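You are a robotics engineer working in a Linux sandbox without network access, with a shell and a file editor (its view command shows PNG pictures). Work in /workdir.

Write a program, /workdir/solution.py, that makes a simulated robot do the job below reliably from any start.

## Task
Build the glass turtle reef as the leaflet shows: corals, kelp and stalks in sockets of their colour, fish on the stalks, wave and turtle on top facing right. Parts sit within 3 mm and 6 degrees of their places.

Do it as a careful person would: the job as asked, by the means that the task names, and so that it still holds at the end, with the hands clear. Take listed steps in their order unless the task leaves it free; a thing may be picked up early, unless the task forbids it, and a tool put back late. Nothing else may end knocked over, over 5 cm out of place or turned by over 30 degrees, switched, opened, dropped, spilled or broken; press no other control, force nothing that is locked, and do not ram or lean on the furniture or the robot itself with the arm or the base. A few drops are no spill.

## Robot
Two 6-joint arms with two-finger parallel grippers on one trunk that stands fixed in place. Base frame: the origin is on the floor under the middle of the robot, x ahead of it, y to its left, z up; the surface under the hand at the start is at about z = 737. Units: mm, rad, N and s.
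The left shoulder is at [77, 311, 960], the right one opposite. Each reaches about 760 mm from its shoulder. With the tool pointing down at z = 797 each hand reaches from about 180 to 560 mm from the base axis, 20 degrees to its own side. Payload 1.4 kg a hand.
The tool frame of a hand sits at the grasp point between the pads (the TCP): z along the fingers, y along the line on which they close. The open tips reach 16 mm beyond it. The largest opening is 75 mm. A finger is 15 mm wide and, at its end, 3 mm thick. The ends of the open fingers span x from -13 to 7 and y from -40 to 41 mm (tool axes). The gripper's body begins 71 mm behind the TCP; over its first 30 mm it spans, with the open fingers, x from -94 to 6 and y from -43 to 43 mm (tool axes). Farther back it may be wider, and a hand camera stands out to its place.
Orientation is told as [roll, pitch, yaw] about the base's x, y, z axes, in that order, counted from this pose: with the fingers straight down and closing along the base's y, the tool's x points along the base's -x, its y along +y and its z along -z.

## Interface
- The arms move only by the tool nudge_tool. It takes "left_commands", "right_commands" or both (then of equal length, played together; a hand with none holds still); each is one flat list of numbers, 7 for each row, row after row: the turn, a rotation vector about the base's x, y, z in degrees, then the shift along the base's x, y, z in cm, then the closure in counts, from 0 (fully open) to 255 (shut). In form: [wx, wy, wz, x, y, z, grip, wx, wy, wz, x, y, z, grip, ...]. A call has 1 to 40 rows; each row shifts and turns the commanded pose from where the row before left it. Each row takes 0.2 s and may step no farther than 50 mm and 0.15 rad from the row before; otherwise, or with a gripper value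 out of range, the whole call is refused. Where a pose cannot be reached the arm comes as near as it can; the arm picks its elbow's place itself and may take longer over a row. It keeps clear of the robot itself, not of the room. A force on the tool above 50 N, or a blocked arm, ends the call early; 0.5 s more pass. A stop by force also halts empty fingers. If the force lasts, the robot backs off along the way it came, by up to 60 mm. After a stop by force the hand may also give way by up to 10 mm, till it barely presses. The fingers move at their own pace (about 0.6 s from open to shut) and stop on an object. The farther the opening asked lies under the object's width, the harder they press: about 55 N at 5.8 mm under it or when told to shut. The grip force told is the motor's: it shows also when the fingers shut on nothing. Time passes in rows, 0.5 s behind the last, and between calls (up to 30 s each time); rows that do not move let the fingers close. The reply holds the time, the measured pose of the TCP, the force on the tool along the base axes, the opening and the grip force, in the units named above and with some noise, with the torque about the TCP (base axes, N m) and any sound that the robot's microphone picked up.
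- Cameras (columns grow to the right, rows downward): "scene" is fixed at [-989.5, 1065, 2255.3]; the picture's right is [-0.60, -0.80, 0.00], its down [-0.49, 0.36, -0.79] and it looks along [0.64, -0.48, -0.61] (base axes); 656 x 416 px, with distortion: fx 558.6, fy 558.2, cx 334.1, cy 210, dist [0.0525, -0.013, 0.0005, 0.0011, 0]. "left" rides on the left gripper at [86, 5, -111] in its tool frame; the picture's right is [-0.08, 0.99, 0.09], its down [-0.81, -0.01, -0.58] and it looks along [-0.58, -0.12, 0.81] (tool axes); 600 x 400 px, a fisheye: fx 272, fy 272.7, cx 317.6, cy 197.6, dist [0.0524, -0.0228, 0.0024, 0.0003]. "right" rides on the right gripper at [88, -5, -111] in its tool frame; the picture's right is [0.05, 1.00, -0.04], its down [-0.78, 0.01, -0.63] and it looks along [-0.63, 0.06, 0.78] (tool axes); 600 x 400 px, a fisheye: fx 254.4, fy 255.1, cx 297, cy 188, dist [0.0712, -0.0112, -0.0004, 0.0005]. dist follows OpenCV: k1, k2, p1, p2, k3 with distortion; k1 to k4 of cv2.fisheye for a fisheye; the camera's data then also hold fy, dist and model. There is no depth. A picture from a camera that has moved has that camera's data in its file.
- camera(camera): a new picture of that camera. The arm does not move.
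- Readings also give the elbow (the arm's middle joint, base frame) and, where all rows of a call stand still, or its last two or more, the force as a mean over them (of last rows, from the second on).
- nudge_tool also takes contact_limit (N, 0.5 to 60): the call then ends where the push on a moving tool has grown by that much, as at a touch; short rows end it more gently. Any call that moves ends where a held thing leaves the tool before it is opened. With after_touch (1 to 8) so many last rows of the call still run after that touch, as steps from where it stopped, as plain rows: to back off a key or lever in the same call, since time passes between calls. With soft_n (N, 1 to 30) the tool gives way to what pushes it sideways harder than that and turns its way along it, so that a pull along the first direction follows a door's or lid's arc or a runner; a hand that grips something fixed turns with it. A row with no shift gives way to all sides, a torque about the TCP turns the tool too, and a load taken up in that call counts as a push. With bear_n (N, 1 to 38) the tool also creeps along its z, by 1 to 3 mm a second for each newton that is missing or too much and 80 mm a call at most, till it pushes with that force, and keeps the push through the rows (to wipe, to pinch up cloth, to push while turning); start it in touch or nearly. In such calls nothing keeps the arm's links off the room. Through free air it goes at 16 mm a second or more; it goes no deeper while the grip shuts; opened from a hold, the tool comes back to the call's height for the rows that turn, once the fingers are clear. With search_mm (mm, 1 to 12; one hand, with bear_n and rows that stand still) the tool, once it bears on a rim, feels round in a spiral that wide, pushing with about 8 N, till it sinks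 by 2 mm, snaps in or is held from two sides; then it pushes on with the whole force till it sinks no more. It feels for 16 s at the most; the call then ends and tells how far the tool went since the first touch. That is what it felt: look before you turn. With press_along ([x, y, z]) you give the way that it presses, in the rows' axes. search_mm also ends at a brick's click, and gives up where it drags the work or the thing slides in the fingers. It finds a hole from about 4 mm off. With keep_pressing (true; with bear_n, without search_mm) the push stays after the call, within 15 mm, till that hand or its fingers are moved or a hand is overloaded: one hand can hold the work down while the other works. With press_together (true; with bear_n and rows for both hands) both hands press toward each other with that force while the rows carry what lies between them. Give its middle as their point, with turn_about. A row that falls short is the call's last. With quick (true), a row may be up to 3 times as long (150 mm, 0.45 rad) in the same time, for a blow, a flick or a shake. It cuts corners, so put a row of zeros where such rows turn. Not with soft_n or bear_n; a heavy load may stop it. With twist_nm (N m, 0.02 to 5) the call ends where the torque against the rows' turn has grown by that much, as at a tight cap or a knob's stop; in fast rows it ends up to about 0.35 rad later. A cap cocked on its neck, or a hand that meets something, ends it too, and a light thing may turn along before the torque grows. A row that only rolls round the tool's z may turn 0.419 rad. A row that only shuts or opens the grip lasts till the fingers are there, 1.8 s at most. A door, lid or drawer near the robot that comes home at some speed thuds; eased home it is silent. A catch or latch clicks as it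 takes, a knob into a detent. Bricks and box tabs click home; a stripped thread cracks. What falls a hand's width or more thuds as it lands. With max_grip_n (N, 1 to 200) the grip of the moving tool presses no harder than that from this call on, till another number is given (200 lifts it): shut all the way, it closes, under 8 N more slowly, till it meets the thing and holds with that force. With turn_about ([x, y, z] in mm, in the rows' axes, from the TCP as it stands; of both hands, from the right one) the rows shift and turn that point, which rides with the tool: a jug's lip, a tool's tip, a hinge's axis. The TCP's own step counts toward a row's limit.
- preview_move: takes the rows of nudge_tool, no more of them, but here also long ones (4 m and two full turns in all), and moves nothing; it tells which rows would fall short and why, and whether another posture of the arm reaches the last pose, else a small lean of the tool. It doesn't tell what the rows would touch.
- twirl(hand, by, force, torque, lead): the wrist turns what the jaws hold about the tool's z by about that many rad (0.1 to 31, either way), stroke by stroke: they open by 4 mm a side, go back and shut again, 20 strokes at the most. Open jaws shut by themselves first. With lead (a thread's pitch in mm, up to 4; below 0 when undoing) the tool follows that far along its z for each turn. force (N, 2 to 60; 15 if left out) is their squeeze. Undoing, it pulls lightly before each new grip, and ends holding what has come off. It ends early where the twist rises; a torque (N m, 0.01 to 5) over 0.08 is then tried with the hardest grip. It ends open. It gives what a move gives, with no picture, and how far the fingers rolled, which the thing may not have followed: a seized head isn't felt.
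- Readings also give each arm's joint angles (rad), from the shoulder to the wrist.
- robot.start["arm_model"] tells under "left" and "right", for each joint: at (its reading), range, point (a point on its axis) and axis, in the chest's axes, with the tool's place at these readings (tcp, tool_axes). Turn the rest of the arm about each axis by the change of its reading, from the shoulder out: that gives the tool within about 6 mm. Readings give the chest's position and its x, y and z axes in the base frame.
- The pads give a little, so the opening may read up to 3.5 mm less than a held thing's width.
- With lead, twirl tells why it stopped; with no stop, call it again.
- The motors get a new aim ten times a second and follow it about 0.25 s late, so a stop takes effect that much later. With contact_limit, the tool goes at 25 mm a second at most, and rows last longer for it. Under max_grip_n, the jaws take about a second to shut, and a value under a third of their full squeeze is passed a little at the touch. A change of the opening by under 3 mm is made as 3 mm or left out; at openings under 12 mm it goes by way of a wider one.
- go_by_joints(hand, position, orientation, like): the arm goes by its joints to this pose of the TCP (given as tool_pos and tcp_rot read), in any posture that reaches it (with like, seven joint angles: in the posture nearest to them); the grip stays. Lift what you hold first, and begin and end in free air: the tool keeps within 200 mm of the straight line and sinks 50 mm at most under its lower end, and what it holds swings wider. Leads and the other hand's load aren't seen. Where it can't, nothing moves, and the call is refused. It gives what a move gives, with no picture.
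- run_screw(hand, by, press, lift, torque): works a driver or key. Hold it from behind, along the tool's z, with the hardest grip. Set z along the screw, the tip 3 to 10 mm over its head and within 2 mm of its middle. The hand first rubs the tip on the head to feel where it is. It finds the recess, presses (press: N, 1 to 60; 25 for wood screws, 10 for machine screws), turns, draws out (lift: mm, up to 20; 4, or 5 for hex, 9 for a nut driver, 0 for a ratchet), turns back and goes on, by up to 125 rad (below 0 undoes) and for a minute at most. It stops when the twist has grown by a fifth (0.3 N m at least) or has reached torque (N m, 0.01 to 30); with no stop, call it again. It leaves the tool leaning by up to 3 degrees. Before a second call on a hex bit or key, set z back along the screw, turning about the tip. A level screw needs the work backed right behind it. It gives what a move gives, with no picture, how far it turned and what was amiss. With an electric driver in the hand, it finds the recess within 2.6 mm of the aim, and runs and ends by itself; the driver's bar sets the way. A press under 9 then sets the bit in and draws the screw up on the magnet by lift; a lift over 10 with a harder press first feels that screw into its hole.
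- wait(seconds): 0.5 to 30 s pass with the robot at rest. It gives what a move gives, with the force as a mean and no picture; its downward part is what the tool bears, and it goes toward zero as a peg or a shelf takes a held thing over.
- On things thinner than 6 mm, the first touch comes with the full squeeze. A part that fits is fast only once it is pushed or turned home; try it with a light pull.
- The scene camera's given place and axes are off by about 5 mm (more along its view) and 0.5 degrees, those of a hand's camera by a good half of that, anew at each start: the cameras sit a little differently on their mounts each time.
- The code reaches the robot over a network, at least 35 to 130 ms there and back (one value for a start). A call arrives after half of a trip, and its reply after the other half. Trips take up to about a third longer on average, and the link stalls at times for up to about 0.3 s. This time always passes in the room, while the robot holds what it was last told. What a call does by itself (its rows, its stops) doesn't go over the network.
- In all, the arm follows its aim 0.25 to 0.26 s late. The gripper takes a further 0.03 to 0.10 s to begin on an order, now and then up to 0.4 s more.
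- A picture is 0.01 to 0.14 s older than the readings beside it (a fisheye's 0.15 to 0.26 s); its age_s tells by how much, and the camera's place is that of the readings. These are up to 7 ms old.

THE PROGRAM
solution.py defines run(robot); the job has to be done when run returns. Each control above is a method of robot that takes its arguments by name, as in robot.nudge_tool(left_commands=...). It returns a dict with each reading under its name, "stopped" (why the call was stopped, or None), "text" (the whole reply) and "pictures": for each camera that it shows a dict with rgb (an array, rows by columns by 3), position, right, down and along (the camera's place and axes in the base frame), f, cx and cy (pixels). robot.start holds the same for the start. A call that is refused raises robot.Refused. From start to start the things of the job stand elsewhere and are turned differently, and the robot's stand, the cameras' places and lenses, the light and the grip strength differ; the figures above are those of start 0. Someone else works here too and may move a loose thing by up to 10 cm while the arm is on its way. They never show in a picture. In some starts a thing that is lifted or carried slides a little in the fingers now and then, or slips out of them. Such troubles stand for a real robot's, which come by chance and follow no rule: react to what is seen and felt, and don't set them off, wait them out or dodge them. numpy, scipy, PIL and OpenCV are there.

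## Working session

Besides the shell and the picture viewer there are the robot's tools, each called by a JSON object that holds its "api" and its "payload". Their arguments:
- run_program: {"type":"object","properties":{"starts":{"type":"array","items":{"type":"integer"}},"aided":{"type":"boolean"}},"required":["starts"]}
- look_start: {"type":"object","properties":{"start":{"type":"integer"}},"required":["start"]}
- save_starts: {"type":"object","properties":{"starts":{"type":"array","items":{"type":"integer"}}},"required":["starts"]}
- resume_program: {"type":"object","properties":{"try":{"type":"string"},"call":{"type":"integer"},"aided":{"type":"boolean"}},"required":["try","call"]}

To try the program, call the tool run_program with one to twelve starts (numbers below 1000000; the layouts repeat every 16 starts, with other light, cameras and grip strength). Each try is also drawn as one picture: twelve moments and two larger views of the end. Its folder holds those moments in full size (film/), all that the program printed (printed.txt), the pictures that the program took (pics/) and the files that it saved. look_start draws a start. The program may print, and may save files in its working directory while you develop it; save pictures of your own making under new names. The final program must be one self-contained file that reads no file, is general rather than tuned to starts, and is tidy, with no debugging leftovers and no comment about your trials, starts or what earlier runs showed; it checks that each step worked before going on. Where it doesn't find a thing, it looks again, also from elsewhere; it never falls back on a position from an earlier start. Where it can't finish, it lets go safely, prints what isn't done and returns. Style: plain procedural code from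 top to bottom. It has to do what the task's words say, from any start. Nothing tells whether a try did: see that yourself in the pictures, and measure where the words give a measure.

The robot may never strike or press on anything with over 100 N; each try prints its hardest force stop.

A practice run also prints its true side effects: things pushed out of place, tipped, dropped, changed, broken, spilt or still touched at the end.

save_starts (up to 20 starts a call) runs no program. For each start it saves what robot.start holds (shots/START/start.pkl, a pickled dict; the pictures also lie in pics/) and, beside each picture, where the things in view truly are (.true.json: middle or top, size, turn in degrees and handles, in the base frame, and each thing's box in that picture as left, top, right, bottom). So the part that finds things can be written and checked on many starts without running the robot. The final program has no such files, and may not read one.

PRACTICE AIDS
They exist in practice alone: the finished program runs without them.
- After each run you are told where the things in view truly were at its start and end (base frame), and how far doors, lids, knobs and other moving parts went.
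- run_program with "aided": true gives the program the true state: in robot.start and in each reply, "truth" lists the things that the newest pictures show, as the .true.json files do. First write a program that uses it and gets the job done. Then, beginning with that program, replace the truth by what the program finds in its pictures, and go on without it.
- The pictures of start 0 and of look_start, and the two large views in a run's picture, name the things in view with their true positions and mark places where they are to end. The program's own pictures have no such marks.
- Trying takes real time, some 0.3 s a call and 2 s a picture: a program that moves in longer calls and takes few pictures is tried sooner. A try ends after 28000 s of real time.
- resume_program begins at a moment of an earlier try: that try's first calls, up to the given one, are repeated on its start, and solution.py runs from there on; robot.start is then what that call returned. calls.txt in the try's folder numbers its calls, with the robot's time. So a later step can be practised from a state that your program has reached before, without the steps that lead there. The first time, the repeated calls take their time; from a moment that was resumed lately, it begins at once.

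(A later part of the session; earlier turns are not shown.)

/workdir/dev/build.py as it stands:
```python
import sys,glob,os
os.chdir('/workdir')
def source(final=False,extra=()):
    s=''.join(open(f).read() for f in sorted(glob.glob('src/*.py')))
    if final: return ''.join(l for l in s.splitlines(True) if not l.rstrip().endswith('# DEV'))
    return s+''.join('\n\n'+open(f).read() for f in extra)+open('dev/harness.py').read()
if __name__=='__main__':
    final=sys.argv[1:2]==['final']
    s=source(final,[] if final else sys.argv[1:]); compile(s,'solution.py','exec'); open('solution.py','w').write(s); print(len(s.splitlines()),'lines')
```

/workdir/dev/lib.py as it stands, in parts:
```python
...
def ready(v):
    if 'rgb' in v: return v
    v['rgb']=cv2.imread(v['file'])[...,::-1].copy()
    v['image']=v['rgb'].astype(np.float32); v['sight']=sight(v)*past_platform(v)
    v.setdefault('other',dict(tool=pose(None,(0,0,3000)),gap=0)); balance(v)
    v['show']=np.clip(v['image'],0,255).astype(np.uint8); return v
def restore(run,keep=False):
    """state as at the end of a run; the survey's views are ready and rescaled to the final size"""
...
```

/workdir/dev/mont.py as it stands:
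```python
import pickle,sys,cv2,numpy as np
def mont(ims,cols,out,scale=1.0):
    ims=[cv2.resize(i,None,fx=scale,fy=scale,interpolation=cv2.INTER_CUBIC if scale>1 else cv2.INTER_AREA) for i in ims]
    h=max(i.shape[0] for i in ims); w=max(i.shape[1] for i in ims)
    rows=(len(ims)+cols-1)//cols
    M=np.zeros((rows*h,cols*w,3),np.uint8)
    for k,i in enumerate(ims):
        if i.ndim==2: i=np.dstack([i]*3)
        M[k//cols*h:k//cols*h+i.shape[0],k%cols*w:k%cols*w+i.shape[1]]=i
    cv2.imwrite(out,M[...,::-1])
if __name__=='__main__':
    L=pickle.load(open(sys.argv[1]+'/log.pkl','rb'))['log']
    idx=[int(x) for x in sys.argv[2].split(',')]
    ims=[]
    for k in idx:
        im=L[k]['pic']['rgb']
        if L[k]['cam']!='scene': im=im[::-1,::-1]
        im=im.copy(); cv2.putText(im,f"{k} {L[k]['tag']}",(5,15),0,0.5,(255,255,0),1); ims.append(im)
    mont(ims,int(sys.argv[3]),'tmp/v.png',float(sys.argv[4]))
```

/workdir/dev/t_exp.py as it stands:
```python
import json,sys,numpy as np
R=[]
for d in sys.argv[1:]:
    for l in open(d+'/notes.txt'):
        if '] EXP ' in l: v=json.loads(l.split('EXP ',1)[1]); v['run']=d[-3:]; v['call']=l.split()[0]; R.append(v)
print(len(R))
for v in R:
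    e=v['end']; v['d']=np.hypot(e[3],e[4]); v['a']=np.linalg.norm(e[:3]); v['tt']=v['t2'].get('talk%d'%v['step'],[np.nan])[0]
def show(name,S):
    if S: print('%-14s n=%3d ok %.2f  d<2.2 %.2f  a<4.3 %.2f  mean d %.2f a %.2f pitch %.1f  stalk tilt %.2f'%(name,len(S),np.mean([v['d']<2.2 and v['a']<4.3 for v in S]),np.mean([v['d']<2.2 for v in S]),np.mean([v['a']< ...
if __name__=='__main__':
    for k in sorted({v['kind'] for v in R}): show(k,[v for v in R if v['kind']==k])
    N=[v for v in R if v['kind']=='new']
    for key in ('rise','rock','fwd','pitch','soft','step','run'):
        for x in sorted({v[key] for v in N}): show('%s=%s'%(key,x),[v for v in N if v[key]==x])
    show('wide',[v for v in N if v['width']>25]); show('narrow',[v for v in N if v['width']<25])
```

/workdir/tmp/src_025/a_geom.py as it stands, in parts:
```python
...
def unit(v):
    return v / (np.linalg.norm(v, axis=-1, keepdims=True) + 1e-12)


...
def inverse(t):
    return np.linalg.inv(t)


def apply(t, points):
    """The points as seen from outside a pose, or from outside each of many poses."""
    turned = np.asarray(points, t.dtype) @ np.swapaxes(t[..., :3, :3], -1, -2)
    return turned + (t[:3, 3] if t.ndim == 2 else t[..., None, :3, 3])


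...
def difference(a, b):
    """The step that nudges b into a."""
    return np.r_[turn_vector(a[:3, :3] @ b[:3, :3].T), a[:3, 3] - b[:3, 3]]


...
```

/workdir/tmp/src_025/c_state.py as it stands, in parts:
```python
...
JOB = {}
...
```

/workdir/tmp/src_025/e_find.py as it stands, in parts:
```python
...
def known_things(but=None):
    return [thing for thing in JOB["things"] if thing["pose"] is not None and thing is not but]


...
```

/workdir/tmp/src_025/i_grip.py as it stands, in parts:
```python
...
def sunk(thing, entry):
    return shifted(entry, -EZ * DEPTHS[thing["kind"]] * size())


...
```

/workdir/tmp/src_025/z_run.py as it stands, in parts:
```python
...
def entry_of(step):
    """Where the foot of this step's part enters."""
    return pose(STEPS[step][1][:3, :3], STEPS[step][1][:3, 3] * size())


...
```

```bash
cd /workdir; grep -n "^def viewpoints" -A32 src/g_plan.py; sed -n 1,203p src/e_find.py | sed -n '/^def outline/,$p' | head -150; cat dev/lib.py
```

```text
188:def viewpoints(hand, spot, distance, earlier, thing, slope):
189-    """Joint readings from which the hand's camera sees a spot well, from another side than the earlier views."""
190-    random, count, seat = JOB["random"], 40000, camera_seat(hand)
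191-    toward = apply(inverse(board_from_base(hand)), spot) - ARM_FOOT[hand]
192-    q = random.uniform((-0.9, 0, 1.5, -0.1, -1.4, -1.95), (0.9, 0, 1.5, 2.2, 1.4, 1.95), (count, 6))
193-    q[:, 0] += np.arctan2(toward[1], toward[0])
194-    tools, sight = true_pose(hand, q), open_sight(hand, ARM[hand]["lens"])
195-    border = cv2.distanceTransform(np.pad(sight, 1), cv2.DIST_L2, 3)[1:-1, 1:-1]
196-    aims = random.choice(ARM[hand]["rays"][border > (90 if thing and thing["kind"] == "wave" else 55)], count)
197-    sights = (tools[:, :3, :3] @ seat[:3, :3] @ aims[..., None])[..., 0]
198-    ranges = distance * (1 + 1.8 * random.random(count) ** 2)
199-    tools[:, :3, 3] = spot - sights * ranges[:, None] - tools[:, :3, :3] @ seat[:3, 3]
200-    q, room = motor_joints(hand, tools)
201-    maps, tree, points = obstacles(), arm_tree(other_hand(hand)), hand_skin(opening(hand))
202-    rough = apply(tools.astype(np.float32), points[::50])
203-    some = np.flatnonzero((room > 0.04) & (clearance(maps[-1:], rough, 15) > 0))
204-    some = some[apart(tree, rough[some]) > ARM_GAP + 8]
205-    pixels = project(ARM[hand]["lens"], apply(inverse(tools[some] @ seat), EDGES[::16, :3] * size()))
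206-    cost = (3 * np.log(ranges[some]) + 1.5 * (np.arcsin(-sights[some, 2]) - slope) ** 2 + 0.7 * aims[some, 0] ** 2
207-            - 5 * np.minimum(sample(sight.astype(np.float32), pixels).mean(1), 0.3)
208-            + 0.06 * abs(q[some] - joints_now(hand)).sum(1)
209-            + 2 * np.maximum(sights[some, 1] * np.sign(ARM_FOOT[hand][1]), 0) ** 2)
210-    for view in earlier:
211-        cost += 2 * (sights[some] @ unit(spot - view["camera"][:3, 3])) ** 4
212-    screens = obstacles(thing)[1] if thing else fixed_heights()
213-    for few in np.array_split(some[np.argsort(cost)], len(some) // 60 + 1):
214-        lines = spot - sights[few, None] * np.arange(12, distance, 4)[:, None]
215-        few = few[(clearance([screens], lines, 1) > 0) & (tree.query(lines[:, 3:], distance_upper_bound=9)[0].min(1) > 9)]
216-        cloud = arm_skin(hand, q[few].reshape(-1, 6), points)
217-        yield from q[few[(clearance(maps[-1:], cloud, 15) > 0) & (apart(tree, cloud) > ARM_GAP + 8)][:1]]
218-
219-
220-def look_at(hand, spot, distance, earlier=(), thing=None, slope=0.9):
def outline(view, thing, place):
    """Points of a thing that lie on its rim in this picture, with the rim's normals and the points' weights."""
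    local, rows = inverse(view["camera"]) @ place, []
    for piece in SHAPES[thing["kind"]]:
        pixels = project(view, apply(local, piece["hull"] * size())).astype(np.float32)
        ring = cv2.convexHull(pixels, returnPoints=False)[:, 0]
        ring = np.r_[ring, ring[0]]
        sides = np.diff(pixels[ring], axis=0)
        way = np.r_[0, np.linalg.norm(sides, axis=1).cumsum()]
        spots = np.arange(0.7, way[-1], 2.0)
        points = np.column_stack([np.interp(spots, way, c) for c in piece["hull"][ring].T * size()])
        normals = unit(sides)[np.searchsorted(way, spots) - 1, ::-1] * (1, -1)
        rows.append(np.c_[points, normals, np.full(len(spots), piece["weight"])])
    rows = np.vstack(rows)
    body = paint(np.zeros(view["sight"].shape, np.float32), view, hulls_of(thing, local))
    rim = sample(body, project(view, apply(local, rows[:, :3])) + 2 * rows[:, 3:5]) < 0.3
    return rows[rim & (rows[:, 5] > 0)]


def creases(view, place):
    """The same for the edges of the wave's saddle that face the camera."""
    local, points = inverse(view["camera"]) @ place, CREASES[:, :3] * size()
    toward = unit(inverse(local)[:3, 3] - points)
    along = unit(project(view, apply(local, points + 0.1 * CREASES[:, 3:6])) - project(view, apply(local, points)))
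    facing = np.maximum((toward * CREASES[:, 6:9]).sum(1), (toward * CREASES[:, 9:]).sum(1)) > 0.2
    return np.c_[points, along[:, ::-1] * (1, -1), np.ones(len(points))][facing]


def edge_odds(view, rows, colour, place, free, reach):
    """Along the normal of each rim point, in half pixels: the odds that the rim lies there, or nan where it is hidden."""
    pixels, normals = project(view, apply(inverse(view["camera"]) @ place, rows[:, :3])), rows[:, 3:5]
    grid = pixels[:, None] + normals[:, None] * np.arange(-reach - 2, reach + 2.01, 0.5)[:, None]
    if not len(rows):
        return np.zeros((0, 4 * reach + 1))
    profile = sum(sample(view["image"], grid + normals[:, None, ::-1] * (k, -k)) for k in (-1, 0, 1)) / 3
    slope = np.linalg.norm(profile[:, 2:-6] - profile[:, 6:-2], axis=2)
    if colour == "glass":
        tint = ndimage.uniform_filter1d(np.tanh((blueness(profile) - 0.05) / 0.1), 5, axis=1)
        sharp = slope / (slope + 0.15 * ndimage.uniform_filter1d(profile.mean(2) + 12, 13, axis=1)[:, 4:-4])
        odds = np.exp(5.5 * sharp + 0.7 * tint[:, :-8] - 2.2 * tint[:, 7:-1] - 5.2)
    else:
        inside = likeness(profile, colour)
        deeper = ndimage.maximum_filter1d(inside, 5, axis=1)
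        odds = slope / 4 * ((inside[:, :-8] + inside[:, 8:] if colour == "white" else deeper[:, :-8] - inside[:, 8:]) > 0.3)
    visible = sample(free, grid) > 0.99
    summit = ndimage.maximum_filter1d(slope >= ndimage.maximum_filter1d(slope, 3, axis=1, mode="constant", cval=1e9), 3, axis=1)
    return np.where(visible[:, :-8] & visible[:, 8:], odds * summit, np.nan)


def rim_odds(view, thing, place, free, reach):
    """The points on a thing's rim in a picture, and the odds along their normals."""
    parts = [(outline(view, thing, place), colour_of(thing))]
    if thing["kind"] == "wave":
        parts.append((creases(view, place), "white"))
    rows = np.vstack([rows for rows, _ in parts])
    odds = np.vstack([edge_odds(view, rows, colour, place, free, reach) for rows, colour in parts])
    points = apply(place, rows[:, :3])
    bare = points[:, 2] > height_at(fixed_heights(), points) - 2
    return rows[bare], odds[bare]


def find_rim(view, thing, place, free, reach):
    """The rim points that show, each with the pixel where its edge is seen, and the weight of all in sight."""
    rows, odds = rim_odds(view, thing, place, free, reach)
    expected = np.isfinite(odds[:, 2 * reach])
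    odds = np.nan_to_num(odds)
    score = odds * np.exp(-np.linspace(-1, 1, odds.shape[1]) ** 2)
    offset = 0.5 * peak(odds, score.argmax(1)) - reach
    seen = project(view, apply(inverse(view["camera"]) @ place, rows[:, :3])) + rows[:, 3:5] * offset[:, None]
    return np.c_[rows, seen][expected & (score.max(1) > 1)], rows[expected, 5].sum()


def slide_rim(thing, place, views, frees, guess, doubt, reach):
    """Of many poses round this one, that in which the most of the rim lies on edges."""
    gains, slopes = [], []
    for view, free in zip(views, frees):
        rows, odds = rim_odds(view, thing, place, free, reach)
        points, chance = apply(place, rows[:, :3]), np.nan_to_num(odds)
        chance = ndimage.maximum_filter1d(chance / (chance.max(1, keepdims=True) + 1), 3, axis=1)
        gain = ndimage.gaussian_filter1d(np.where(np.isnan(odds), 0, chance - 0.15), 1 + reach / 12, axis=1)
        gains.append(np.pad(gain, ((0, 0), (1, 1))) * rows[:, 5:])
        slope = edge_misses(view, view["camera"], points, 0, rows[:, 3:5])[1]
        slopes.append(np.c_[np.cross(points - place[:3, 3], slope), slope])
    gains, slopes, hold = np.vstack(gains), np.vstack(slopes), np.linalg.inv(doubt)
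    random, middle, scatter = np.random.default_rng(0), np.zeros(6), doubt * (reach / 10) ** 2
    for count in (4000, 1000, 500, 500):
        steps = np.r_[random.multivariate_normal(middle, scatter, count, method="cholesky"), np.zeros((1, 6))]
        cells = np.clip(2 * (steps @ slopes.T + reach) + 1.5, 0, 4 * reach + 2).astype(int)
        off = steps + difference(place, guess)
        costs = 1.5 * np.sqrt((off @ hold * off).sum(1)) - gains[np.arange(len(gains)), cells].sum(1)
        best = steps[np.argsort(costs)[:30]]
        middle, scatter = best[0], np.cov(best.T) + 0.05 * scatter
    return nudged(place, middle)

import sys,glob,pickle,cv2,json,os,numpy as np
sys.path.insert(0,'/workdir/dev'); os.chdir('/workdir')
from mont import mont
import build
exec(build.source(False,[]).replace('_run = run','_run = globals().get("run")'),globals())
note=lambda *a:0
def load(run):
    """views of a run with their rgb"""
    if not os.path.isdir(str(run)): run=sorted(glob.glob(f'runs/*_start{run}/rec.pkl'))[-1][:-8]
    R=pickle.load(open(run+'/rec.pkl','rb'))
    f=[x for x in sorted(glob.glob(run+'/pics/*.png'),key=lambda s:int(os.path.basename(s).split('_')[0])) if '/000_' not in x]
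    cams=[i for i,c in enumerate(R['calls']) if c[0]=='camera']
    for v in R['views']:
        v['file']=f[cams.index(v['n']-1)]
    return R
def label(im,t):
    im=np.ascontiguousarray(im); cv2.putText(im,str(t),(3,12),0,0.45,(255,255,0),1); return im
def plane(v,origin,ex,ey,half,res):
    """picture of the plane origin+ex*u+ey*w (u right, w up), true mm"""
    hx,hy=(half,half) if np.isscalar(half) else half
    u,w=np.meshgrid(np.arange(-hx,hx,1/res),np.arange(hy,-hy,-1/res))
    P=np.asarray(origin,float)+u[...,None]*np.asarray(ex,float)+w[...,None]*np.asarray(ey,float)
    px=project(v,apply(inverse(v['camera']),P)).astype(np.float32)
    return cv2.remap(v.get('show',v['rgb']),px,None,cv2.INTER_CUBIC)
def top(v,origin,half,res): return plane(v,origin,(0,-1,0),(1,0,0),half,res)
def facing(v,p):
    d=unit(np.asarray(p,float)-v['camera'][:3,3]); ex=unit(np.cross(d,EZ)); return ex,np.cross(ex,d)
def crop(v,p,half,res): return plane(v,p,*facing(v,p),half,res)
def grid(im,res,step=10):
    im=im.copy(); h,w=im.shape[:2]
    for k in range(-40,41):
        for j in range(-40,41):
            cv2.circle(im,(int(w/2+k*step*res),int(h/2+j*step*res)),2 if k==j==0 else 1,(255,0,0) if k*j==0 else (255,255,0),-1)
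    return im
def sight(v):
    rows, columns = np.indices(v["rgb"].shape[:2])
    hidden = (np.hypot(columns - v["cx"], rows - v["cy"]) > 1.1 * v["f"]).astype(np.uint8)
    hulls = hand_hulls(v['gap']) + [box_corners((-80, -36, -150), (-8, 36, -80))]
    return 1 - cv2.dilate(paint(hidden, v, [apply(inverse(v['seat']), hull) for hull in hulls]), np.ones((3, 3)))
NAME={'brain coral':'brain','anemone':'anemone','tube sponge':'sponge','fish stalk':'stalk','staghorn coral':'staghorn','kelp frond':'kelp','little fish':'fish'}
def truth(start):
    """true things of a layout in board mm: (kind, middle, size, yaw)"""
    k=start%16; k=21 if k==5 else k
    x,y,a,s=json.load(open('dev/boards.json'))[str(k)]
    T={}
    for f in glob.glob(f'shots/{k}/pics/*.true.json'):
        d=json.load(open(f)); d=d['things'] if isinstance(d,dict) else d
        for t in d:
            if t['name'] in NAME: T[tuple(t['centre'])]=t
    z0=np.median([t['centre'][2] for t in T.values() if t['name']=='tube sponge'])-27.7*s
    return [(NAME[t['name']],turn(-EZ*a)@(np.array(t['centre'])-(x,y,z0)),t) for t in T.values()],s
class FakeRobot:
    def __init__(s,start): s.start=start
def ready(v):
    if 'rgb' in v: return v
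    v['rgb']=cv2.imread(v['file'])[...,::-1].copy()
    v['image']=v['rgb'].astype(np.float32); v['sight']=sight(v)*past_platform(v)
    v.setdefault('other',dict(tool=pose(None,(0,0,3000)),gap=0)); balance(v)
    v['show']=np.clip(v['image'],0,255).astype(np.uint8); return v
def restore(run,keep=False):
    """state as at the end of a run; the survey's views are ready and rescaled to the final size"""
    R=load(run); V=R['views']
    if R.get('parent'): V=load('runs/'+R['parent'])['views']
    begin(FakeRobot(R['start'])); JOB['fit']=R['fit']; JOB['things']=[]
    for v in V[:14]:
        v['camera'][:3,3]*=size()/v['size']; ready(v)
    if keep: learn_colours([v for v in V[:12] if v['located']]); JOB['things']=R['things']
    return R
def overlay(v,things,p,half,res,colour=(255,255,255)):
    im=crop(v,p,half,res); ex,ey=facing(v,p); c=v['camera'][:3,3]; d=unit(np.asarray(p)-c); h,w=im.shape[:2]
    for t in things:
        if t['pose'] is None: continue
        old=[q['weight'] for q in SHAPES[t['kind']]]
        for q in SHAPES[t['kind']]: q['weight']=1
        P=apply(t['pose'],outline(v,t,t['pose'])[:,:3])-c
        for q,o in zip(SHAPES[t['kind']],old): q['weight']=o
        P=P*(((p-c)@d)/(P@d))[:,None]+c-p
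        for q in P: cv2.circle(im,(int((w/2+q@ex*res)*4),int((h/2-q@ey*res)*4)),3,colour,-1,shift=2)
    if things and os.environ.get('E'):
        P=EDGES[:,:3]*size()-c; P=P*(((p-c)@d)/(P@d))[:,None]+c-p
        for q in P[abs(P).max(1)<500]: cv2.circle(im,(int((w/2+q@ex*res)*4),int((h/2-q@ey*res)*4)),3,(0,255,0),-1,shift=2)
    return im
def best_views(V,p,n,r=15):
    sc=[sample(v['sight'].astype(np.float32),project(v,apply(inverse(v['camera']),np.array(p)+box_corners((-r,-r,-r),(r,r,r))))).mean()**3/np.linalg.norm(v['camera'][:3,3]-p) for v in V]
    return np.argsort(sc)[::-1][:n]
COUNT=dict(anemone=2,brain=2,staghorn=3,sponge=3,stalk=3,kelp=2,fish=3,wave=1,turtle=1)
PAINT=dict(red=(255,0,0),orange=(255,140,0),yellow=(255,255,0),green=(0,200,0),teal=(0,220,220),purple=(150,50,255),pink=(255,130,200),glass=(60,100,255))
def classes(v):
    im=cv2.GaussianBlur(v['image'],(0,0),.7)
    return dict(v,show=np.clip(sum(likeness(im,c)[...,None]*np.array(p) for c,p in PAINT.items()),0,255).astype(np.uint8))
def at(run,call):
    """state at a checkpoint"""
    resume(FakeRobot(None),run,call)
```

```bash
cd /workdir && cat dev/show.py; S=300 python3 dev/show.py 025_start169 -2,92,70 28 981 982 987 988 1051 1052 1056 1057
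```

```text
# usage: show.py run kind half res call call ... (views with the outline of the nearest thing of that kind as believed after the call)
exec(open('dev/lib.py').read())
args=sys.argv[1:]; ims=[]; S=int(os.environ.get('S',250))
for a in ' '.join(args).split(' + '):
    run,kind,half,*calls=a.split(); half=float(half); R=restore('runs/'+run,True); V=R['views']
    for c in calls:
        i=min(range(len(V)),key=lambda i:abs(V[i]['call']-int(c.rstrip('n')))); v=ready(V[i])
        if "," not in kind and not any(t["kind"]==kind and t["pose"] is not None for t in v["things"]): continue
        if ',' in kind: p=np.array(eval(kind),float); ts=[t for t in v['things'] if t['pose'] is not None and np.linalg.norm(middle_of(t)-p)<half]
        else:
            ts=[min([t for t in v['things'] if t['kind']==kind and t['pose'] is not None],key=lambda t:(not t['hand'])*1e3+min(np.linalg.norm(middle_of(t)-x[:3,3]) for x in (v['tool'],v['other']['tool'])))]; p=middle_of(ts[0])
        ims.append(label(overlay(v,[] if c[-1]=='n' else ts,p,half,S/2/half)[:S,:S],'%d%s %s'%(v['call'],v['hand'][0],(v['camera'][:3,3]-p).round().astype(int))))
mont(ims,min(len(ims),1300//S),'tmp/m.png')
```

View /workdir/tmp/m.png

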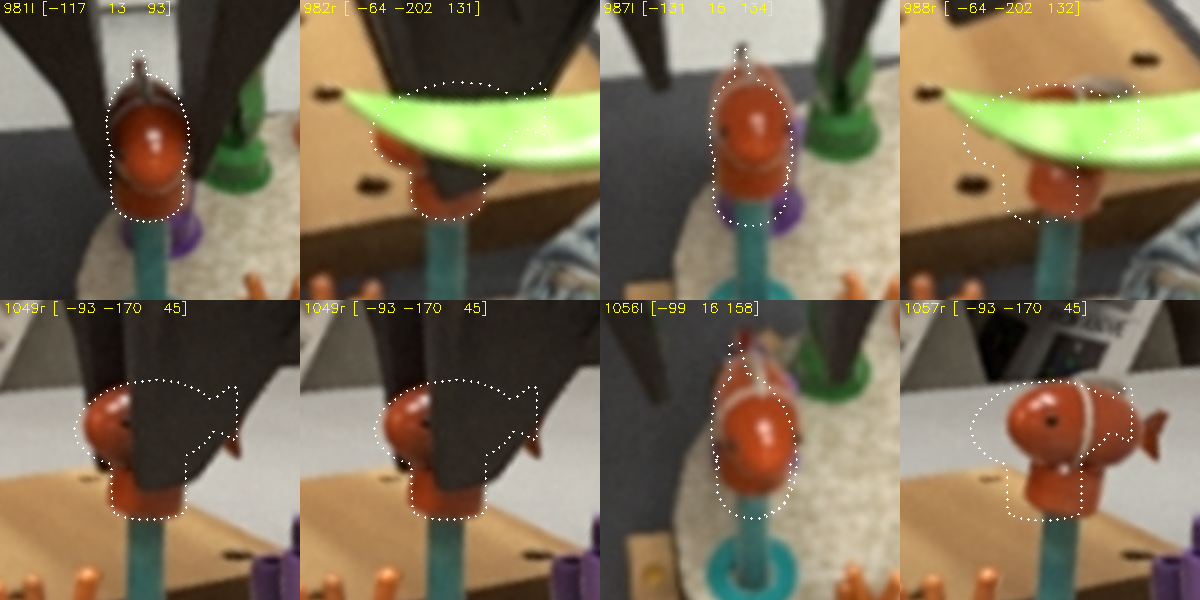

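```bash
cd /workdir && cat > tmp/a.py <<'E'
import sys; sys.argv=['']+sorted(__import__('glob').glob('runs/026_*'))
src=open('dev/t_exp.py').read().split("if __name__")[0]; exec(src)
print('gf',[v['gf'] for v in R if 'gf' in v][:20])
for i,v in enumerate(R):
    s='talk%d'%v['step']; f='fish%d'%v['step']; seq=[]
    for w in R[i+1:]:
        if w['run']!=v['run'] or w['step']==v['step']: break
        seq.append((w['t2'].get(s,['-'])[0],w['t2'].get(f,['-'])[0],w['time']-v['time']))
    if len(seq)>1 and v['tt']<4: print(v['run'],v['step'],'x%.1f p%.1f'%(v['end'][3],v['end'][1]),v['tt'],'->',''.join(str(a) for a,b,t in seq),v['t2'].get(f,['-'])[0],'->',','.join(str(b) for a,b,t in seq),'%.0f s'%seq[-1][2])
E
python3 tmp/a.py
```

```text
175
gf [6.1, 5.5, 5.7, 6.1, 6.1, 6.4, 5.6, 6.2, 6.1, 5.2, 6.5, 6.6, 6.2, 5.8, 6.3, 6.1, 6.1, 5.9, 6.2, 6.3]
160 15 x0.3 p-0.8 0 -> 00 - -> -,- 162 s
161 15 x-1.3 p-2.7 2 -> 21000000 2 -> 2,1,0,0,0,0,0,0 324 s
161 16 x-0.5 p-1.1 0 -> 0000 - -> 0,0,0,- 162 s
162 15 x-1.7 p-7.8 2 -> 34 - -> -,- 123 s
162 17 x-0.1 p-8.4 1 -> 12355555 - -> -,-,-,-,-,-,-,- 360 s
162 15 x-0.9 p-7.7 1 -> 22335555 - -> -,-,-,-,-,-,-,- 325 s
162 16 x-1.1 p-7.5 1 -> 2455 9 -> 9,11,12,12 163 s
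163 15 x-0.0 p-0.9 0 -> 00 0 -> 0,0 136 s
163 16 x-0.3 p-1.4 1 -> 00000 - -> -,-,-,-,- 206 s
163 17 x-0.1 p-7.4 1 -> 11112344 - -> -,-,-,-,-,-,-,- 290 s
163 15 x-0.6 p-1.1 0 -> 00000000 1 -> 0,0,0,0,0,0,0,0 314 s
163 16 x-0.8 p-5.7 1 -> 1245 - -> -,-,-,- 164 s
164 15 x-0.4 p-0.9 0 -> 00 0 -> 0,0 364 s
164 17 x-1.0 p-2.1 2 -> 22223444 - -> -,-,-,-,-,-,-,- 432 s
164 15 x-0.7 p-1.1 0 -> 00000000 0 -> 0,0,0,0,0,0,0,0 401 s
164 16 x-2.6 p-1.9 2 -> 3555 - -> -,-,-,- 191 s
165 16 x-0.3 p-0.3 0 -> 01000 0 -> -,1,0,-,- 365 s
165 17 x-2.2 p-1.1 3 -> 54444555 3 -> 5,4,4,4,4,12,12,12 362 s
166 17 x-2.2 p-1.5 3 -> 35555555 3 -> 3,12,12,12,12,12,12,12 346 s
166 16 x-0.8 p-1.6 0 -> 0000 - -> -,-,-,- 173 s
167 16 x-0.7 p-0.4 0 -> 00000 0 -> -,-,-,-,- 263 s
167 17 x-0.3 p-7.3 1 -> 11123555 6 -> 7,7,9,9,10,12,12,12 328 s
168 15 x-1.7 p-1.8 1 -> 22 1 -> 2,2 125 s
168 15 x-1.1 p-6.1 1 -> 25555555 6 -> 9,12,12,12,12,12,12,12 310 s
168 16 x-1.1 p-2.2 2 -> 2000 - -> -,-,-,- 167 s
169 16 x-1.1 p-8.4 2 -> 35555 9 -> 11,12,12,12,12 249 s
169 15 x-0.8 p-6.6 1 -> 12455555 - -> -,-,-,-,-,-,-,- 398 s
169 16 x-0.0 p-1.7 0 -> 1000 0 -> 1,0,0,0 188 s
170 15 x-1.3 p-8.8 2 -> 35 - -> -,- 178 s
170 17 x-0.2 p-8.0 1 -> 12555555 7 -> 8,9,12,12,12,12,12,12 351 s
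170 15 x-0.5 p-0.9 0 -> 00000000 - -> -,-,-,-,-,-,-,- 326 s
170 16 x-0.6 p-8.2 1 -> 2555 - -> -,-,-,- 159 s
171 16 x-0.8 p-0.4 0 -> 00000 - -> -,-,-,-,- 392 s
171 17 x-0.4 p-0.2 0 -> 00000000 - -> -,0,0,-,-,-,-,- 348 s
171 15 x-0.2 p-7.1 1 -> 11223555 7 -> 7,8,8,8,10,11,11,11 352 s
171 16 x-0.3 p-1.1 0 -> 0000 - -> -,-,-,- 171 s
```

```bash
cd /workdir && cat > dev/t_pitch.py <<'E'
# pitch of a released fish against the truth (run 026)
exec(open('dev/lib.py').read())
exec(os.environ.get('P',''))
out=[]
for d in sys.argv[1:]:
    R=restore(d,True); V=R['views']
    for l in open(d+'/notes.txt'):
        if '] EXP ' not in l: continue
        v=json.loads(l.split('EXP ',1)[1]); call=int(l.split(']')[0][1:]); f=v['t2'].get('fish%d'%v['step'])
        if not f or abs(f[1])+abs(f[2])>20: continue
        views=[ready(w) for w in V if call-1<=w['call']<=call]
        JOB['things']=[dict(t) for t in views[-1]['things']]; entry=entry_of(v['step'])
        t=min((t for t in known_things() if t['kind']=='fish'),key=lambda t:np.linalg.norm(t['pose'][:3,3]-entry[:3,3])); place=sunk(t,entry)
        rel=lambda p:difference(inverse(place)@p,np.eye(4))*[57.3,57.3,57.3,1,1,1]
        txt=''
        for p,share in FITS(t,place,views):
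            r=rel(p); txt+=' | p%5.1f r%4.1f x%4.1f z%4.1f s%.2f'%(r[1],r[0],r[3],r[5],share)
        dirs=' '.join('%3.0f/%2.0f'%(np.degrees(np.arctan2(abs(c[1]),c[0])),np.degrees(np.arcsin(unit(c)[2]))) for c in (apply(inverse(place),w['camera'][:3,3]) for w in views))
        print('T %2d %d'%(f[0],v['t2']['talk%d'%v['step']][0]),d[-3:],call,dirs,txt,flush=True)
E
export OMP_NUM_THREADS=1; export P='
def FITS(t,place,views):
    top=apply(place,EZ*9); foot=np.r_[place[:2,3],BASE_TOP-7]; y=place[:3,1]
    for a,b in ((0,0),(0.02,0.115),(0.085,0.115)):
        g=swung(foot,-a*y)@swung(top,-b*y)@place
        D=doubt_about(g,pose(place[:3,:3],foot),[.015,.025,.01,.4,.4,.5])+doubt_about(g,pose(place[:3,:3],top),[.02,.03,.1,0,0,0])
        p,_,s=fit_thing(t,g,views,D); yield p,s
'; ls -d runs/026_* | xargs -n 6 -P 2 python3 dev/t_pitch.py | sort -k2,2n -k3,3n
```

```text
T  0 0 161 399   2/37 127/13  | p -1.3 r-0.5 x-0.7 z-0.1 s0.86 | p -3.2 r-0.9 x-0.2 z 0.2 s0.81 | p -3.3 r-0.9 x-0.3 z 0.3 s0.82
T  0 0 163 272   2/33 124/17  | p -0.9 r-0.2 x-0.0 z-0.3 s0.85 | p -1.8 r-0.4 x 0.2 z-0.1 s0.85 | p -2.1 r-0.5 x 0.2 z-0.0 s0.84
T  0 0 164 205   6/37 117/33  | p -0.9 r-1.3 x-0.5 z-0.2 s0.82 | p -3.4 r-1.7 x-0.1 z-0.1 s0.81 | p -3.7 r-1.8 x-0.1 z-0.0 s0.80
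T  0 0 164 430 154/80 123/18  | p -0.5 r-0.6 x-0.0 z-0.4 s0.93 | p -1.5 r-0.8 x 0.2 z-0.2 s0.94 | p -1.8 r-0.8 x 0.2 z-0.1 s0.92
T  0 0 164 533 162/82 160/ 3  | p -1.3 r-1.6 x-0.7 z 0.2 s0.90 | p -5.3 r-2.1 x 0.4 z 0.4 s0.89 | p -5.2 r-2.2 x 0.3 z 0.4 s0.88
T  0 0 169 535  80/63  76/22  | p -1.8 r-0.5 x 0.0 z-0.6 s0.89 | p -2.4 r-0.3 x 0.1 z-0.6 s0.87 | p -2.5 r-0.3 x 0.2 z-0.5 s0.87
T  0 0 170 682 104/ 3 176/37  | p -1.1 r 0.2 x-1.1 z 0.0 s0.93 | p -3.3 r 0.1 x-0.5 z 0.2 s0.89 | p -3.4 r 0.3 x-0.6 z 0.3 s0.90
T  0 0 171 488  62/24 176/34  | p -0.3 r-0.5 x-0.0 z-0.3 s0.81 | p -3.8 r 0.9 x 0.5 z-0.4 s0.79 | p -5.7 r 0.7 x 0.4 z-0.1 s0.76
T  1 0 163 479   0/16 128/23  | p -1.0 r-0.6 x-0.5 z-0.0 s0.94 | p -2.1 r-0.6 x-0.1 z 0.0 s0.91 | p -2.2 r-0.9 x-0.3 z 0.1 s0.92
T  1 1 161 574  93/25 173/54  | p -0.6 r-0.3 x-0.9 z-0.1 s0.88 | p -2.1 r 0.0 x-0.6 z 0.1 s0.86 | p -2.7 r-0.2 x-0.7 z 0.2 s0.82
T  1 1 164 499   1/ 8 115/23  | p -0.4 r-0.4 x-0.7 z-0.1 s0.88 | p -1.6 r-0.3 x-0.4 z-0.1 s0.87 | p -1.8 r-0.7 x-0.4 z 0.0 s0.87
T  1 1 165 722 125/18 173/49  | p -2.3 r 0.9 x-0.7 z-0.1 s0.88 | p -4.4 r 0.8 x-0.3 z 0.1 s0.86 | p -4.8 r 0.8 x-0.4 z 0.3 s0.86
T  1 1 167 657  83/26 180/66  | p -0.3 r 0.1 x-0.9 z-0.3 s0.88 | p -2.1 r 0.2 x-0.6 z-0.1 s0.81 | p -2.4 r 0.2 x-0.6 z-0.0 s0.81
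T  1 1 168 249  59/17  98/19  | p -1.6 r 0.8 x-1.7 z-0.4 s0.87 | p -3.0 r 1.2 x-1.5 z-0.3 s0.88 | p -3.2 r 1.1 x-1.5 z-0.2 s0.88
T  2 2 161 369   5/37 149/31  | p -2.5 r-0.4 x-1.7 z 0.4 s0.85 | p -4.9 r-0.7 x-1.2 z 0.5 s0.84 | p -5.3 r-0.6 x-1.2 z 0.5 s0.84
T  2 2 161 428   3/29 123/28  | p -2.4 r-1.2 x-1.2 z 0.1 s0.84 | p -4.5 r-1.7 x-0.8 z 0.2 s0.86 | p -4.8 r-2.1 x-0.9 z 0.2 s0.86
T  2 2 162 531   9/39  69/ 7  | p -2.5 r 0.3 x-1.7 z-0.0 s0.85 | p -5.4 r 0.3 x-1.2 z 0.2 s0.80 | p -6.2 r-0.0 x-1.3 z 0.2 s0.80
T  2 2 169 440   2/48  98/25  | p -1.3 r-0.2 x-1.7 z-0.2 s0.87 | p -3.8 r 0.2 x-1.1 z-0.1 s0.80 | p -4.2 r-0.0 x-1.2 z 0.0 s0.82
T  3 3 163 421   5/34 133/ 9  | p -3.6 r 0.4 x-2.6 z-0.1 s0.89 | p -4.7 r-0.1 x-2.3 z 0.1 s0.90 | p -4.9 r-0.2 x-2.4 z 0.1 s0.89
T  3 3 165 343 142/17  97/76  | p -2.1 r-0.3 x-1.9 z-0.4 s0.86 | p -5.4 r-1.5 x-1.1 z 0.1 s0.84 | p -5.6 r-1.6 x-1.2 z 0.2 s0.84
T  3 3 166 276 127/27  93/56  | p -3.4 r 0.4 x-1.8 z-0.0 s0.78 | p -4.0 r 0.3 x-1.6 z 0.1 s0.78 | p -4.0 r 0.1 x-1.7 z 0.1 s0.78
T  5 1 169 501  81/61  65/21  | p -5.7 r 0.7 x-0.8 z-0.1 s0.85 | p -6.3 r 0.8 x-0.6 z-0.1 s0.86 | p -6.4 r 1.0 x-0.7 z-0.1 s0.88
T  6 1 167 304  99/19  91/78  | p -6.7 r-0.1 x-0.4 z-0.3 s0.89 | p -7.9 r-0.0 x-0.1 z-0.1 s0.88 | p -8.0 r-0.0 x-0.1 z-0.0 s0.86
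T  6 1 168 456  64/ 7  97/ 8  | p -5.6 r 0.6 x-1.2 z 0.0 s0.86 | p -7.0 r 0.5 x-0.9 z 0.1 s0.85 | p -7.1 r 0.5 x-0.9 z 0.2 s0.85
T  6 2 169 468   7/61  90/32  | p -5.3 r 0.7 x-1.1 z-0.4 s0.86 | p -6.3 r 0.4 x-0.9 z-0.2 s0.86 | p -6.4 r 0.2 x-0.9 z-0.2 s0.86
T  7 1 170 387 122/17 179/23  | p -6.5 r 0.0 x-0.3 z 0.5 s0.84 | p -8.1 r-0.4 x-0.1 z 0.5 s0.86 | p -8.0 r-0.1 x-0.2 z 0.6 s0.83
T  7 1 171 588  92/ 1 177/42  | p -6.7 r 0.8 x-0.3 z 0.1 s0.89 | p -7.6 r 0.7 x-0.2 z 0.1 s0.89 | p -7.6 r 0.7 x-0.2 z 0.1 s0.89
T  8 1 166 612  90/23 172/68  | p -6.3 r-0.1 x-1.2 z 0.0 s0.87 | p -8.0 r-0.3 x-0.9 z 0.1 s0.87 | p -8.0 r-0.3 x-0.9 z 0.1 s0.85
T  8 1 167 623 137/-4 178/65  | p -7.3 r-0.7 x-0.9 z-0.4 s0.93 | p -8.5 r-0.9 x-0.6 z-0.1 s0.96 | p -8.6 r-0.8 x-0.6 z-0.1 s0.95
T  8 2 163 396   3/32 132/24  | p -4.0 r-0.5 x-1.4 z 0.0 s0.74 | p -8.6 r-1.4 x-0.7 z 0.2 s0.88 | p -8.8 r-1.9 x-0.9 z 0.3 s0.84
T  9 1 162 557   7/62  93/12  | p -5.1 r 1.1 x-1.5 z 0.1 s0.85 | p -8.5 r 0.9 x-1.0 z 0.3 s0.88 | p -8.7 r 0.9 x-1.1 z 0.3 s0.85
T  9 2 169 247  13/66  93/36  | p -7.5 r-0.4 x-1.3 z 0.1 s0.85 | p -8.8 r-0.7 x-1.1 z 0.2 s0.89 | p -8.8 r-0.7 x-1.1 z 0.2 s0.89
T  9 3 168 369  91/ 4 103/ 8  | p -7.9 r 0.4 x-2.3 z 0.2 s0.88 | p -9.6 r 0.3 x-2.0 z 0.3 s0.88 | p -9.6 r 0.2 x-2.0 z 0.3 s0.89
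T  9 4 168 424  86/12  96/ 9  | p -8.8 r 1.2 x-3.1 z 0.0 s0.89 | p-10.5 r 1.4 x-2.9 z 0.2 s0.90 | p-10.6 r 1.5 x-2.9 z 0.2 s0.90
T 10 3 163 451   4/34 130/ 3  | p -7.7 r 0.4 x-2.7 z 0.3 s0.88 | p-10.7 r 0.1 x-2.2 z 0.4 s0.91 | p-10.7 r-0.0 x-2.3 z 0.4 s0.90
T 10 3 167 587 142/ 3 171/65  | p -7.6 r 0.2 x-2.2 z 0.2 s0.86 | p -9.9 r-0.5 x-1.6 z 0.2 s0.89 | p-10.0 r-0.5 x-1.6 z 0.2 s0.88
T 10 4 161 339   4/20 113/33  | p -9.4 r-0.2 x-3.1 z 0.3 s0.87 | p-10.7 r-0.8 x-2.9 z 0.4 s0.86 | p-10.9 r-0.8 x-2.9 z 0.4 s0.84
T 10 4 171 525   5/31 135/28  | p-10.2 r-1.7 x-2.3 z 0.0 s0.79 | p-11.5 r-2.3 x-1.8 z-0.0 s0.81 | p-11.4 r-2.5 x-2.2 z 0.1 s0.80
T 11 4 160 329  12/67  15/20  | p -4.6 r-0.2 x-4.3 z 0.6 s0.81 | p-10.9 r 0.7 x-3.6 z 0.2 s0.83 | p-11.5 r 1.0 x-3.8 z 0.1 s0.84
T 11 4 161 214   7/44 126/15  | p -8.7 r 1.9 x-3.1 z 0.2 s0.85 | p-11.9 r 1.6 x-2.7 z 0.2 s0.91 | p-11.8 r 1.4 x-2.7 z 0.2 s0.89
T 11 5 162 469   6/50  26/-6  | p -5.7 r 0.7 x-4.0 z 0.2 s0.86 | p-10.6 r 1.6 x-3.3 z 0.0 s0.86 | p-10.7 r 1.7 x-3.5 z 0.1 s0.84
T 11 5 164 464 147/82  81/18  | p -9.1 r-0.2 x-3.9 z 0.6 s0.85 | p-12.3 r 0.2 x-3.1 z 0.5 s0.87 | p-12.2 r 0.1 x-3.2 z 0.5 s0.85
T 11 5 166 345  66/12 178/50  | p-10.4 r 1.0 x-3.7 z-0.1 s0.91 | p-11.5 r 1.3 x-3.5 z 0.0 s0.92 | p-11.5 r 1.2 x-3.5 z 0.0 s0.91
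T 11 5 166 576 138/ 1 176/70  | p -9.4 r 0.1 x-3.2 z-0.0 s0.86 | p-10.8 r-0.6 x-2.9 z 0.1 s0.87 | p-10.9 r-0.5 x-3.0 z 0.1 s0.88
T 11 5 171 266   2/35 123/16  | p -8.7 r 0.0 x-2.9 z-0.1 s0.80 | p-11.2 r-0.6 x-2.6 z-0.0 s0.85 | p-11.3 r-0.8 x-2.6 z 0.0 s0.85
T 12 5 165 626  86/15 177/71  | p-10.9 r 0.8 x-3.1 z 0.2 s0.89 | p-12.1 r 0.8 x-2.9 z 0.3 s0.91 | p-12.0 r 0.9 x-2.9 z 0.3 s0.91
T 12 5 165 659 115/12 172/49  | p -8.2 r 0.4 x-3.4 z 0.6 s0.85 | p-11.9 r 0.5 x-2.9 z 0.6 s0.90 | p-11.9 r 0.5 x-3.0 z 0.6 s0.92
T 12 5 165 694 134/-1 177/50  | p -9.9 r 1.3 x-4.2 z 0.2 s0.86 | p-12.1 r 0.5 x-3.7 z 0.3 s0.90 | p-12.0 r 0.6 x-3.7 z 0.3 s0.90
T 12 5 166 540  94/24 169/76  | p -9.4 r-1.2 x-3.6 z 0.1 s0.87 | p-10.9 r-1.2 x-3.3 z 0.1 s0.86 | p-10.8 r-1.1 x-3.3 z 0.0 s0.84
T 12 5 166 645 128/13 178/72  | p-11.0 r 0.4 x-3.3 z 0.4 s0.90 | p-12.0 r 0.2 x-3.1 z 0.6 s0.90 | p-12.0 r 0.2 x-3.1 z 0.6 s0.92
T 12 5 167 692 150/ 1 177/70  | p -7.9 r 0.4 x-4.0 z 0.1 s0.83 | p-11.7 r-0.5 x-3.1 z 0.2 s0.90 | p-11.7 r-0.5 x-3.2 z 0.1 s0.88
```

```bash
cd /workdir; sed -n '/^def inspect/,$p' src/h_survey.py; sed -n '/^def at_rest/,/^def in_hole/p' src/e_find.py; sed -n '/^def search_thing/,$p' src/e_find.py; grep -hE " move .*gap [0-9. ]+ [a-z]{4}" runs/025_*/notes.txt | cut -c1-260
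```

```text
def inspect(thing):
    """Looks at a thing closely from three sides."""
    spot, views = middle_of(thing), []
    for hand in 3 * (nearer_hand(spot), other_hand(nearer_hand(spot))):
        if len(views) < 3:
            views += look_at(hand, spot, 170 if thing["kind"] in ("wave", "turtle") else 130, views, thing)
    thing["vague"] = False
    share = confirm(thing, views) if views else 0
    if 0 < share < 0.75 and not in_hole(thing):
        known = thing["pose"]
        place, its_share = search_thing(thing, views)
        thing["pose"] = place if its_share > share + 0.08 else known
    if share:
        thing["pose"] = at_rest(thing, thing["pose"])


def find_lost():
    """Looks again for every thing whose place is not known: where it was last seen, then all round."""
    for attempt in range(4):
        lost = [thing for thing in JOB["things"] if thing["pose"] is None]
        if not lost:
            break
        views = []
        for hand in HANDS:
            if ARM[hand]["held"]:
                park(hand)
        if attempt == 0 and lost[0]["spot"] is not None:
            spot = np.r_[lost[0]["spot"][:2], 20]
            for hand in 2 * (nearer_hand(spot), other_hand(nearer_hand(spot))):
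                views += look_at(hand, spot, 230, views, slope=1.1)
        find_things(views or look_round([]))
    return all(thing["pose"] is not None for thing in JOB["things"])
def at_rest(thing, place):
    """The pose that a thing seen in this pose must have: home in its hole, or a peg with its foot down and its y level."""
    foot, up = place[:3, 3], place[:3, 2]
    if thing["kind"] == "stalk" and up[2] < 0:
        foot, up = foot + up * STALK_LENGTH * size(), -up
    holes = dict(dict.fromkeys(PEGS, np.r_[RACK_ENTRIES, SOCKET_ENTRIES]), wave=(MOUND_SLOT, WAVE_STAND))
    for hole in holes.get(thing["kind"], ()):
        home = (hole - EZ * DEPTHS[thing["kind"]]) * size()
        if up[2] > 0.9 and np.linalg.norm(foot + 22 * (up - EZ) - home) < 4.5:
            return pose(None if thing["kind"] in PEGS else turn(EZ * np.copysign(np.pi / 2, place[1, 0])), home)
    if thing["kind"] not in PEGS:
        return place
    level = unit(np.cross(EZ, up + 1e-6 * EX))
    return pose(np.c_[np.cross(level, up), level, up] if up[2] < 0.95 else turn(level * np.arccos(min(up[2], 1))), foot)


def in_hole(thing):
def search_thing(thing, views):
    """Looks for a thing anywhere on the table, lying any way. Gives its pose, or None, and the share that fits."""
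    thing["pose"], random = None, JOB["random"]
    core, colour = (CORES[thing["kind"]] * size()).astype(np.float32), colour_of(thing)
    centre = pose(None, core.mean(0))
    core = core - core.mean(0)
    radius = np.linalg.norm(core, axis=1).max()
    rings = [(drum((12.5, BASE_TOP)) + np.r_[place, 0]) * size() for place in SOCKETS]
    frees = [paint(free_sight(view), view, [apply(inverse(view["camera"]), ring) for ring in rings], 0) for view in views]
    maps = [evidence(view, colour, free, 0.6 + core.std() / 15) for view, free in zip(views, frees)]
    ground, pitch = fixed_heights(), 3.0 + radius // 45
    spots = np.moveaxis(np.mgrid[-320:125:pitch, -380:380:pitch, 3:1.7 * radius + 12:1.5 * pitch], 0, -1)
    floor = height_at(ground, spots)
    spots[..., 2] += floor
    votes = np.maximum(support(views, maps, spots) - 1, 0) * (floor < 50)
    for _ in range(3):
        mass = ndimage.gaussian_filter(votes, 0.5 * core.std() / pitch, mode="constant")
        close = np.linalg.norm(spots - spots.reshape(-1, 3)[mass.argmax()], axis=-1) < 1.7 * radius
        if (votes[close] > 0).sum() < 5:
            break
        blob = random.choice(spots[close], 80, p=np.float64(votes[close]) / np.float64(votes[close]).sum())
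        votes[close] = 0
        faces = Rotation.create_group("O").as_matrix()
        resting = pose(np.vstack([turn(EZ * yaw) @ faces for yaw in np.arange(6) * np.pi / 12]), blob.mean(0))
        corners = apply(resting, np.vstack(hulls_of(thing, inverse(centre))))
        resting[:, 2, 3] -= (corners[..., 2] - height_at(np.where(ground < 50, ground, TABLE_TOP), corners)).min(1)
        poses = np.r_[resting, lay_on(core, blob, Rotation.random(150, random).as_matrix())]
        for keep, stride in ((len(poses), 0.1), (80, 0.06), (40, 0.03)):
            poses, scores = poses[:keep], np.full(keep, -np.inf)
            for k in range(int(170 / np.sqrt(keep))):
                steps = random.normal(size=(keep, 6)) * np.r_[0.4, 0.4, 1, np.array([2, 2, 0.7]) * core.std()]
                tried = nudged(poses, (k > 0) * stride * steps)
                points = apply(tried.astype(np.float32), core)
                score = np.where(points[..., 2] > height_at(ground, points), support(views, maps, points), -2).mean(1)
                poses[score > scores], scores = tried[score > scores], np.maximum(score, scores)
            poses, scores = poses[np.argsort(-scores)], -np.sort(-scores)
        fits = []
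        while len(poses) and len(fits) < 5 and scores[0] > -1:
            place = poses[0] @ inverse(centre)
            place, _, share = fit_thing(thing, place, views, doubt_about(place, poses[0], [0.12] * 3 + [2.5] * 3))
            points = apply(place @ centre, core)
            fits.append((place, share * (points[:, 2] + DEPTHS[thing["kind"]] > height_at(ground, points)).mean()))
            unlike = (poses[:, :3, :3] * poses[0, :3, :3]).sum((1, 2)) < 2.8
            note("   guess %.1f %.2f" % (scores[0], fits[-1][1]), fits[-1][0][:3, 2])  # DEV
            poses, scores = poses[unlike], scores[unlike]
        place, share = max(fits, key=lambda fit: fit[1], default=(None, 0))
        note("search", thing["kind"], blob.mean(0), "share %.2f" % share, *([] if place is None else [place[:3, 3], "up", place[:3, 2], "x", place[:3, 0]]))  # DEV
        if share > LEAST_SHARE[thing["kind"]]:
            return at_rest(thing, place), share
    return None, 0


def find_pegs(views):
    """Tells which peg stands in which hole of the racks."""
    pegs = [thing for thing in JOB["things"] if thing["kind"] in PEGS and thing["pose"] is None]
    if not pegs:
        return
    frees, scores = [free_sight(view) for view in views], {}
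    for peg in pegs:
        if peg["kind"] not in scores:
            points = apply(rack_poses(peg["kind"]), CORES[peg["kind"]] * size())
            points = points[:, points[0, :, 2] > RACK_TOP * size() + 1]
            maps = [evidence(view, colour_of(peg), free, 0.5) for view, free in zip(views, frees)]
            scores[peg["kind"]] = support(views, maps, points).mean(1) / (support(views, frees, points).mean(1) + 0.3)
    empty = [all(np.linalg.norm(thing["pose"][:2, 3] - hole * size()) > 8 for thing in known_things()) for hole in RACK_HOLES]
    gains = np.array([np.maximum(scores[peg["kind"]] + (0.3 if peg["spot"] is None else -0.2), 0) * empty for peg in pegs])
    for k, hole in zip(*linear_sum_assignment(gains, maximize=True)):
        note("peg", pegs[k]["kind"], hole, "%.2f" % scores[pegs[k]["kind"]][hole])  # DEV
        if gains[k, hole] > 0:
            pegs[k]["pose"] = rack_poses(pegs[k]["kind"])[hole]
[898]  move left 4 at [42.31  9.   44.28] lag [14.79  2.47 24.61] 5.7 F [-4.2, 1.4, 0.2] gap 5.1 0.1 stopped in row 4 (left hand): the held thing left the tool; the commanded pose is now the measured one 
[836]  move left 9 at [-197.15  183.52   40.43] lag [  2.75  -6.65 -14.52] 1.1 F [0.5, -0.5, 3.6] gap 23.7 0.0 stopped in row 7 (left hand): the force on the tool changed by as much as was asked; the commanded pose now lies on the row's line, as far along as t
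```

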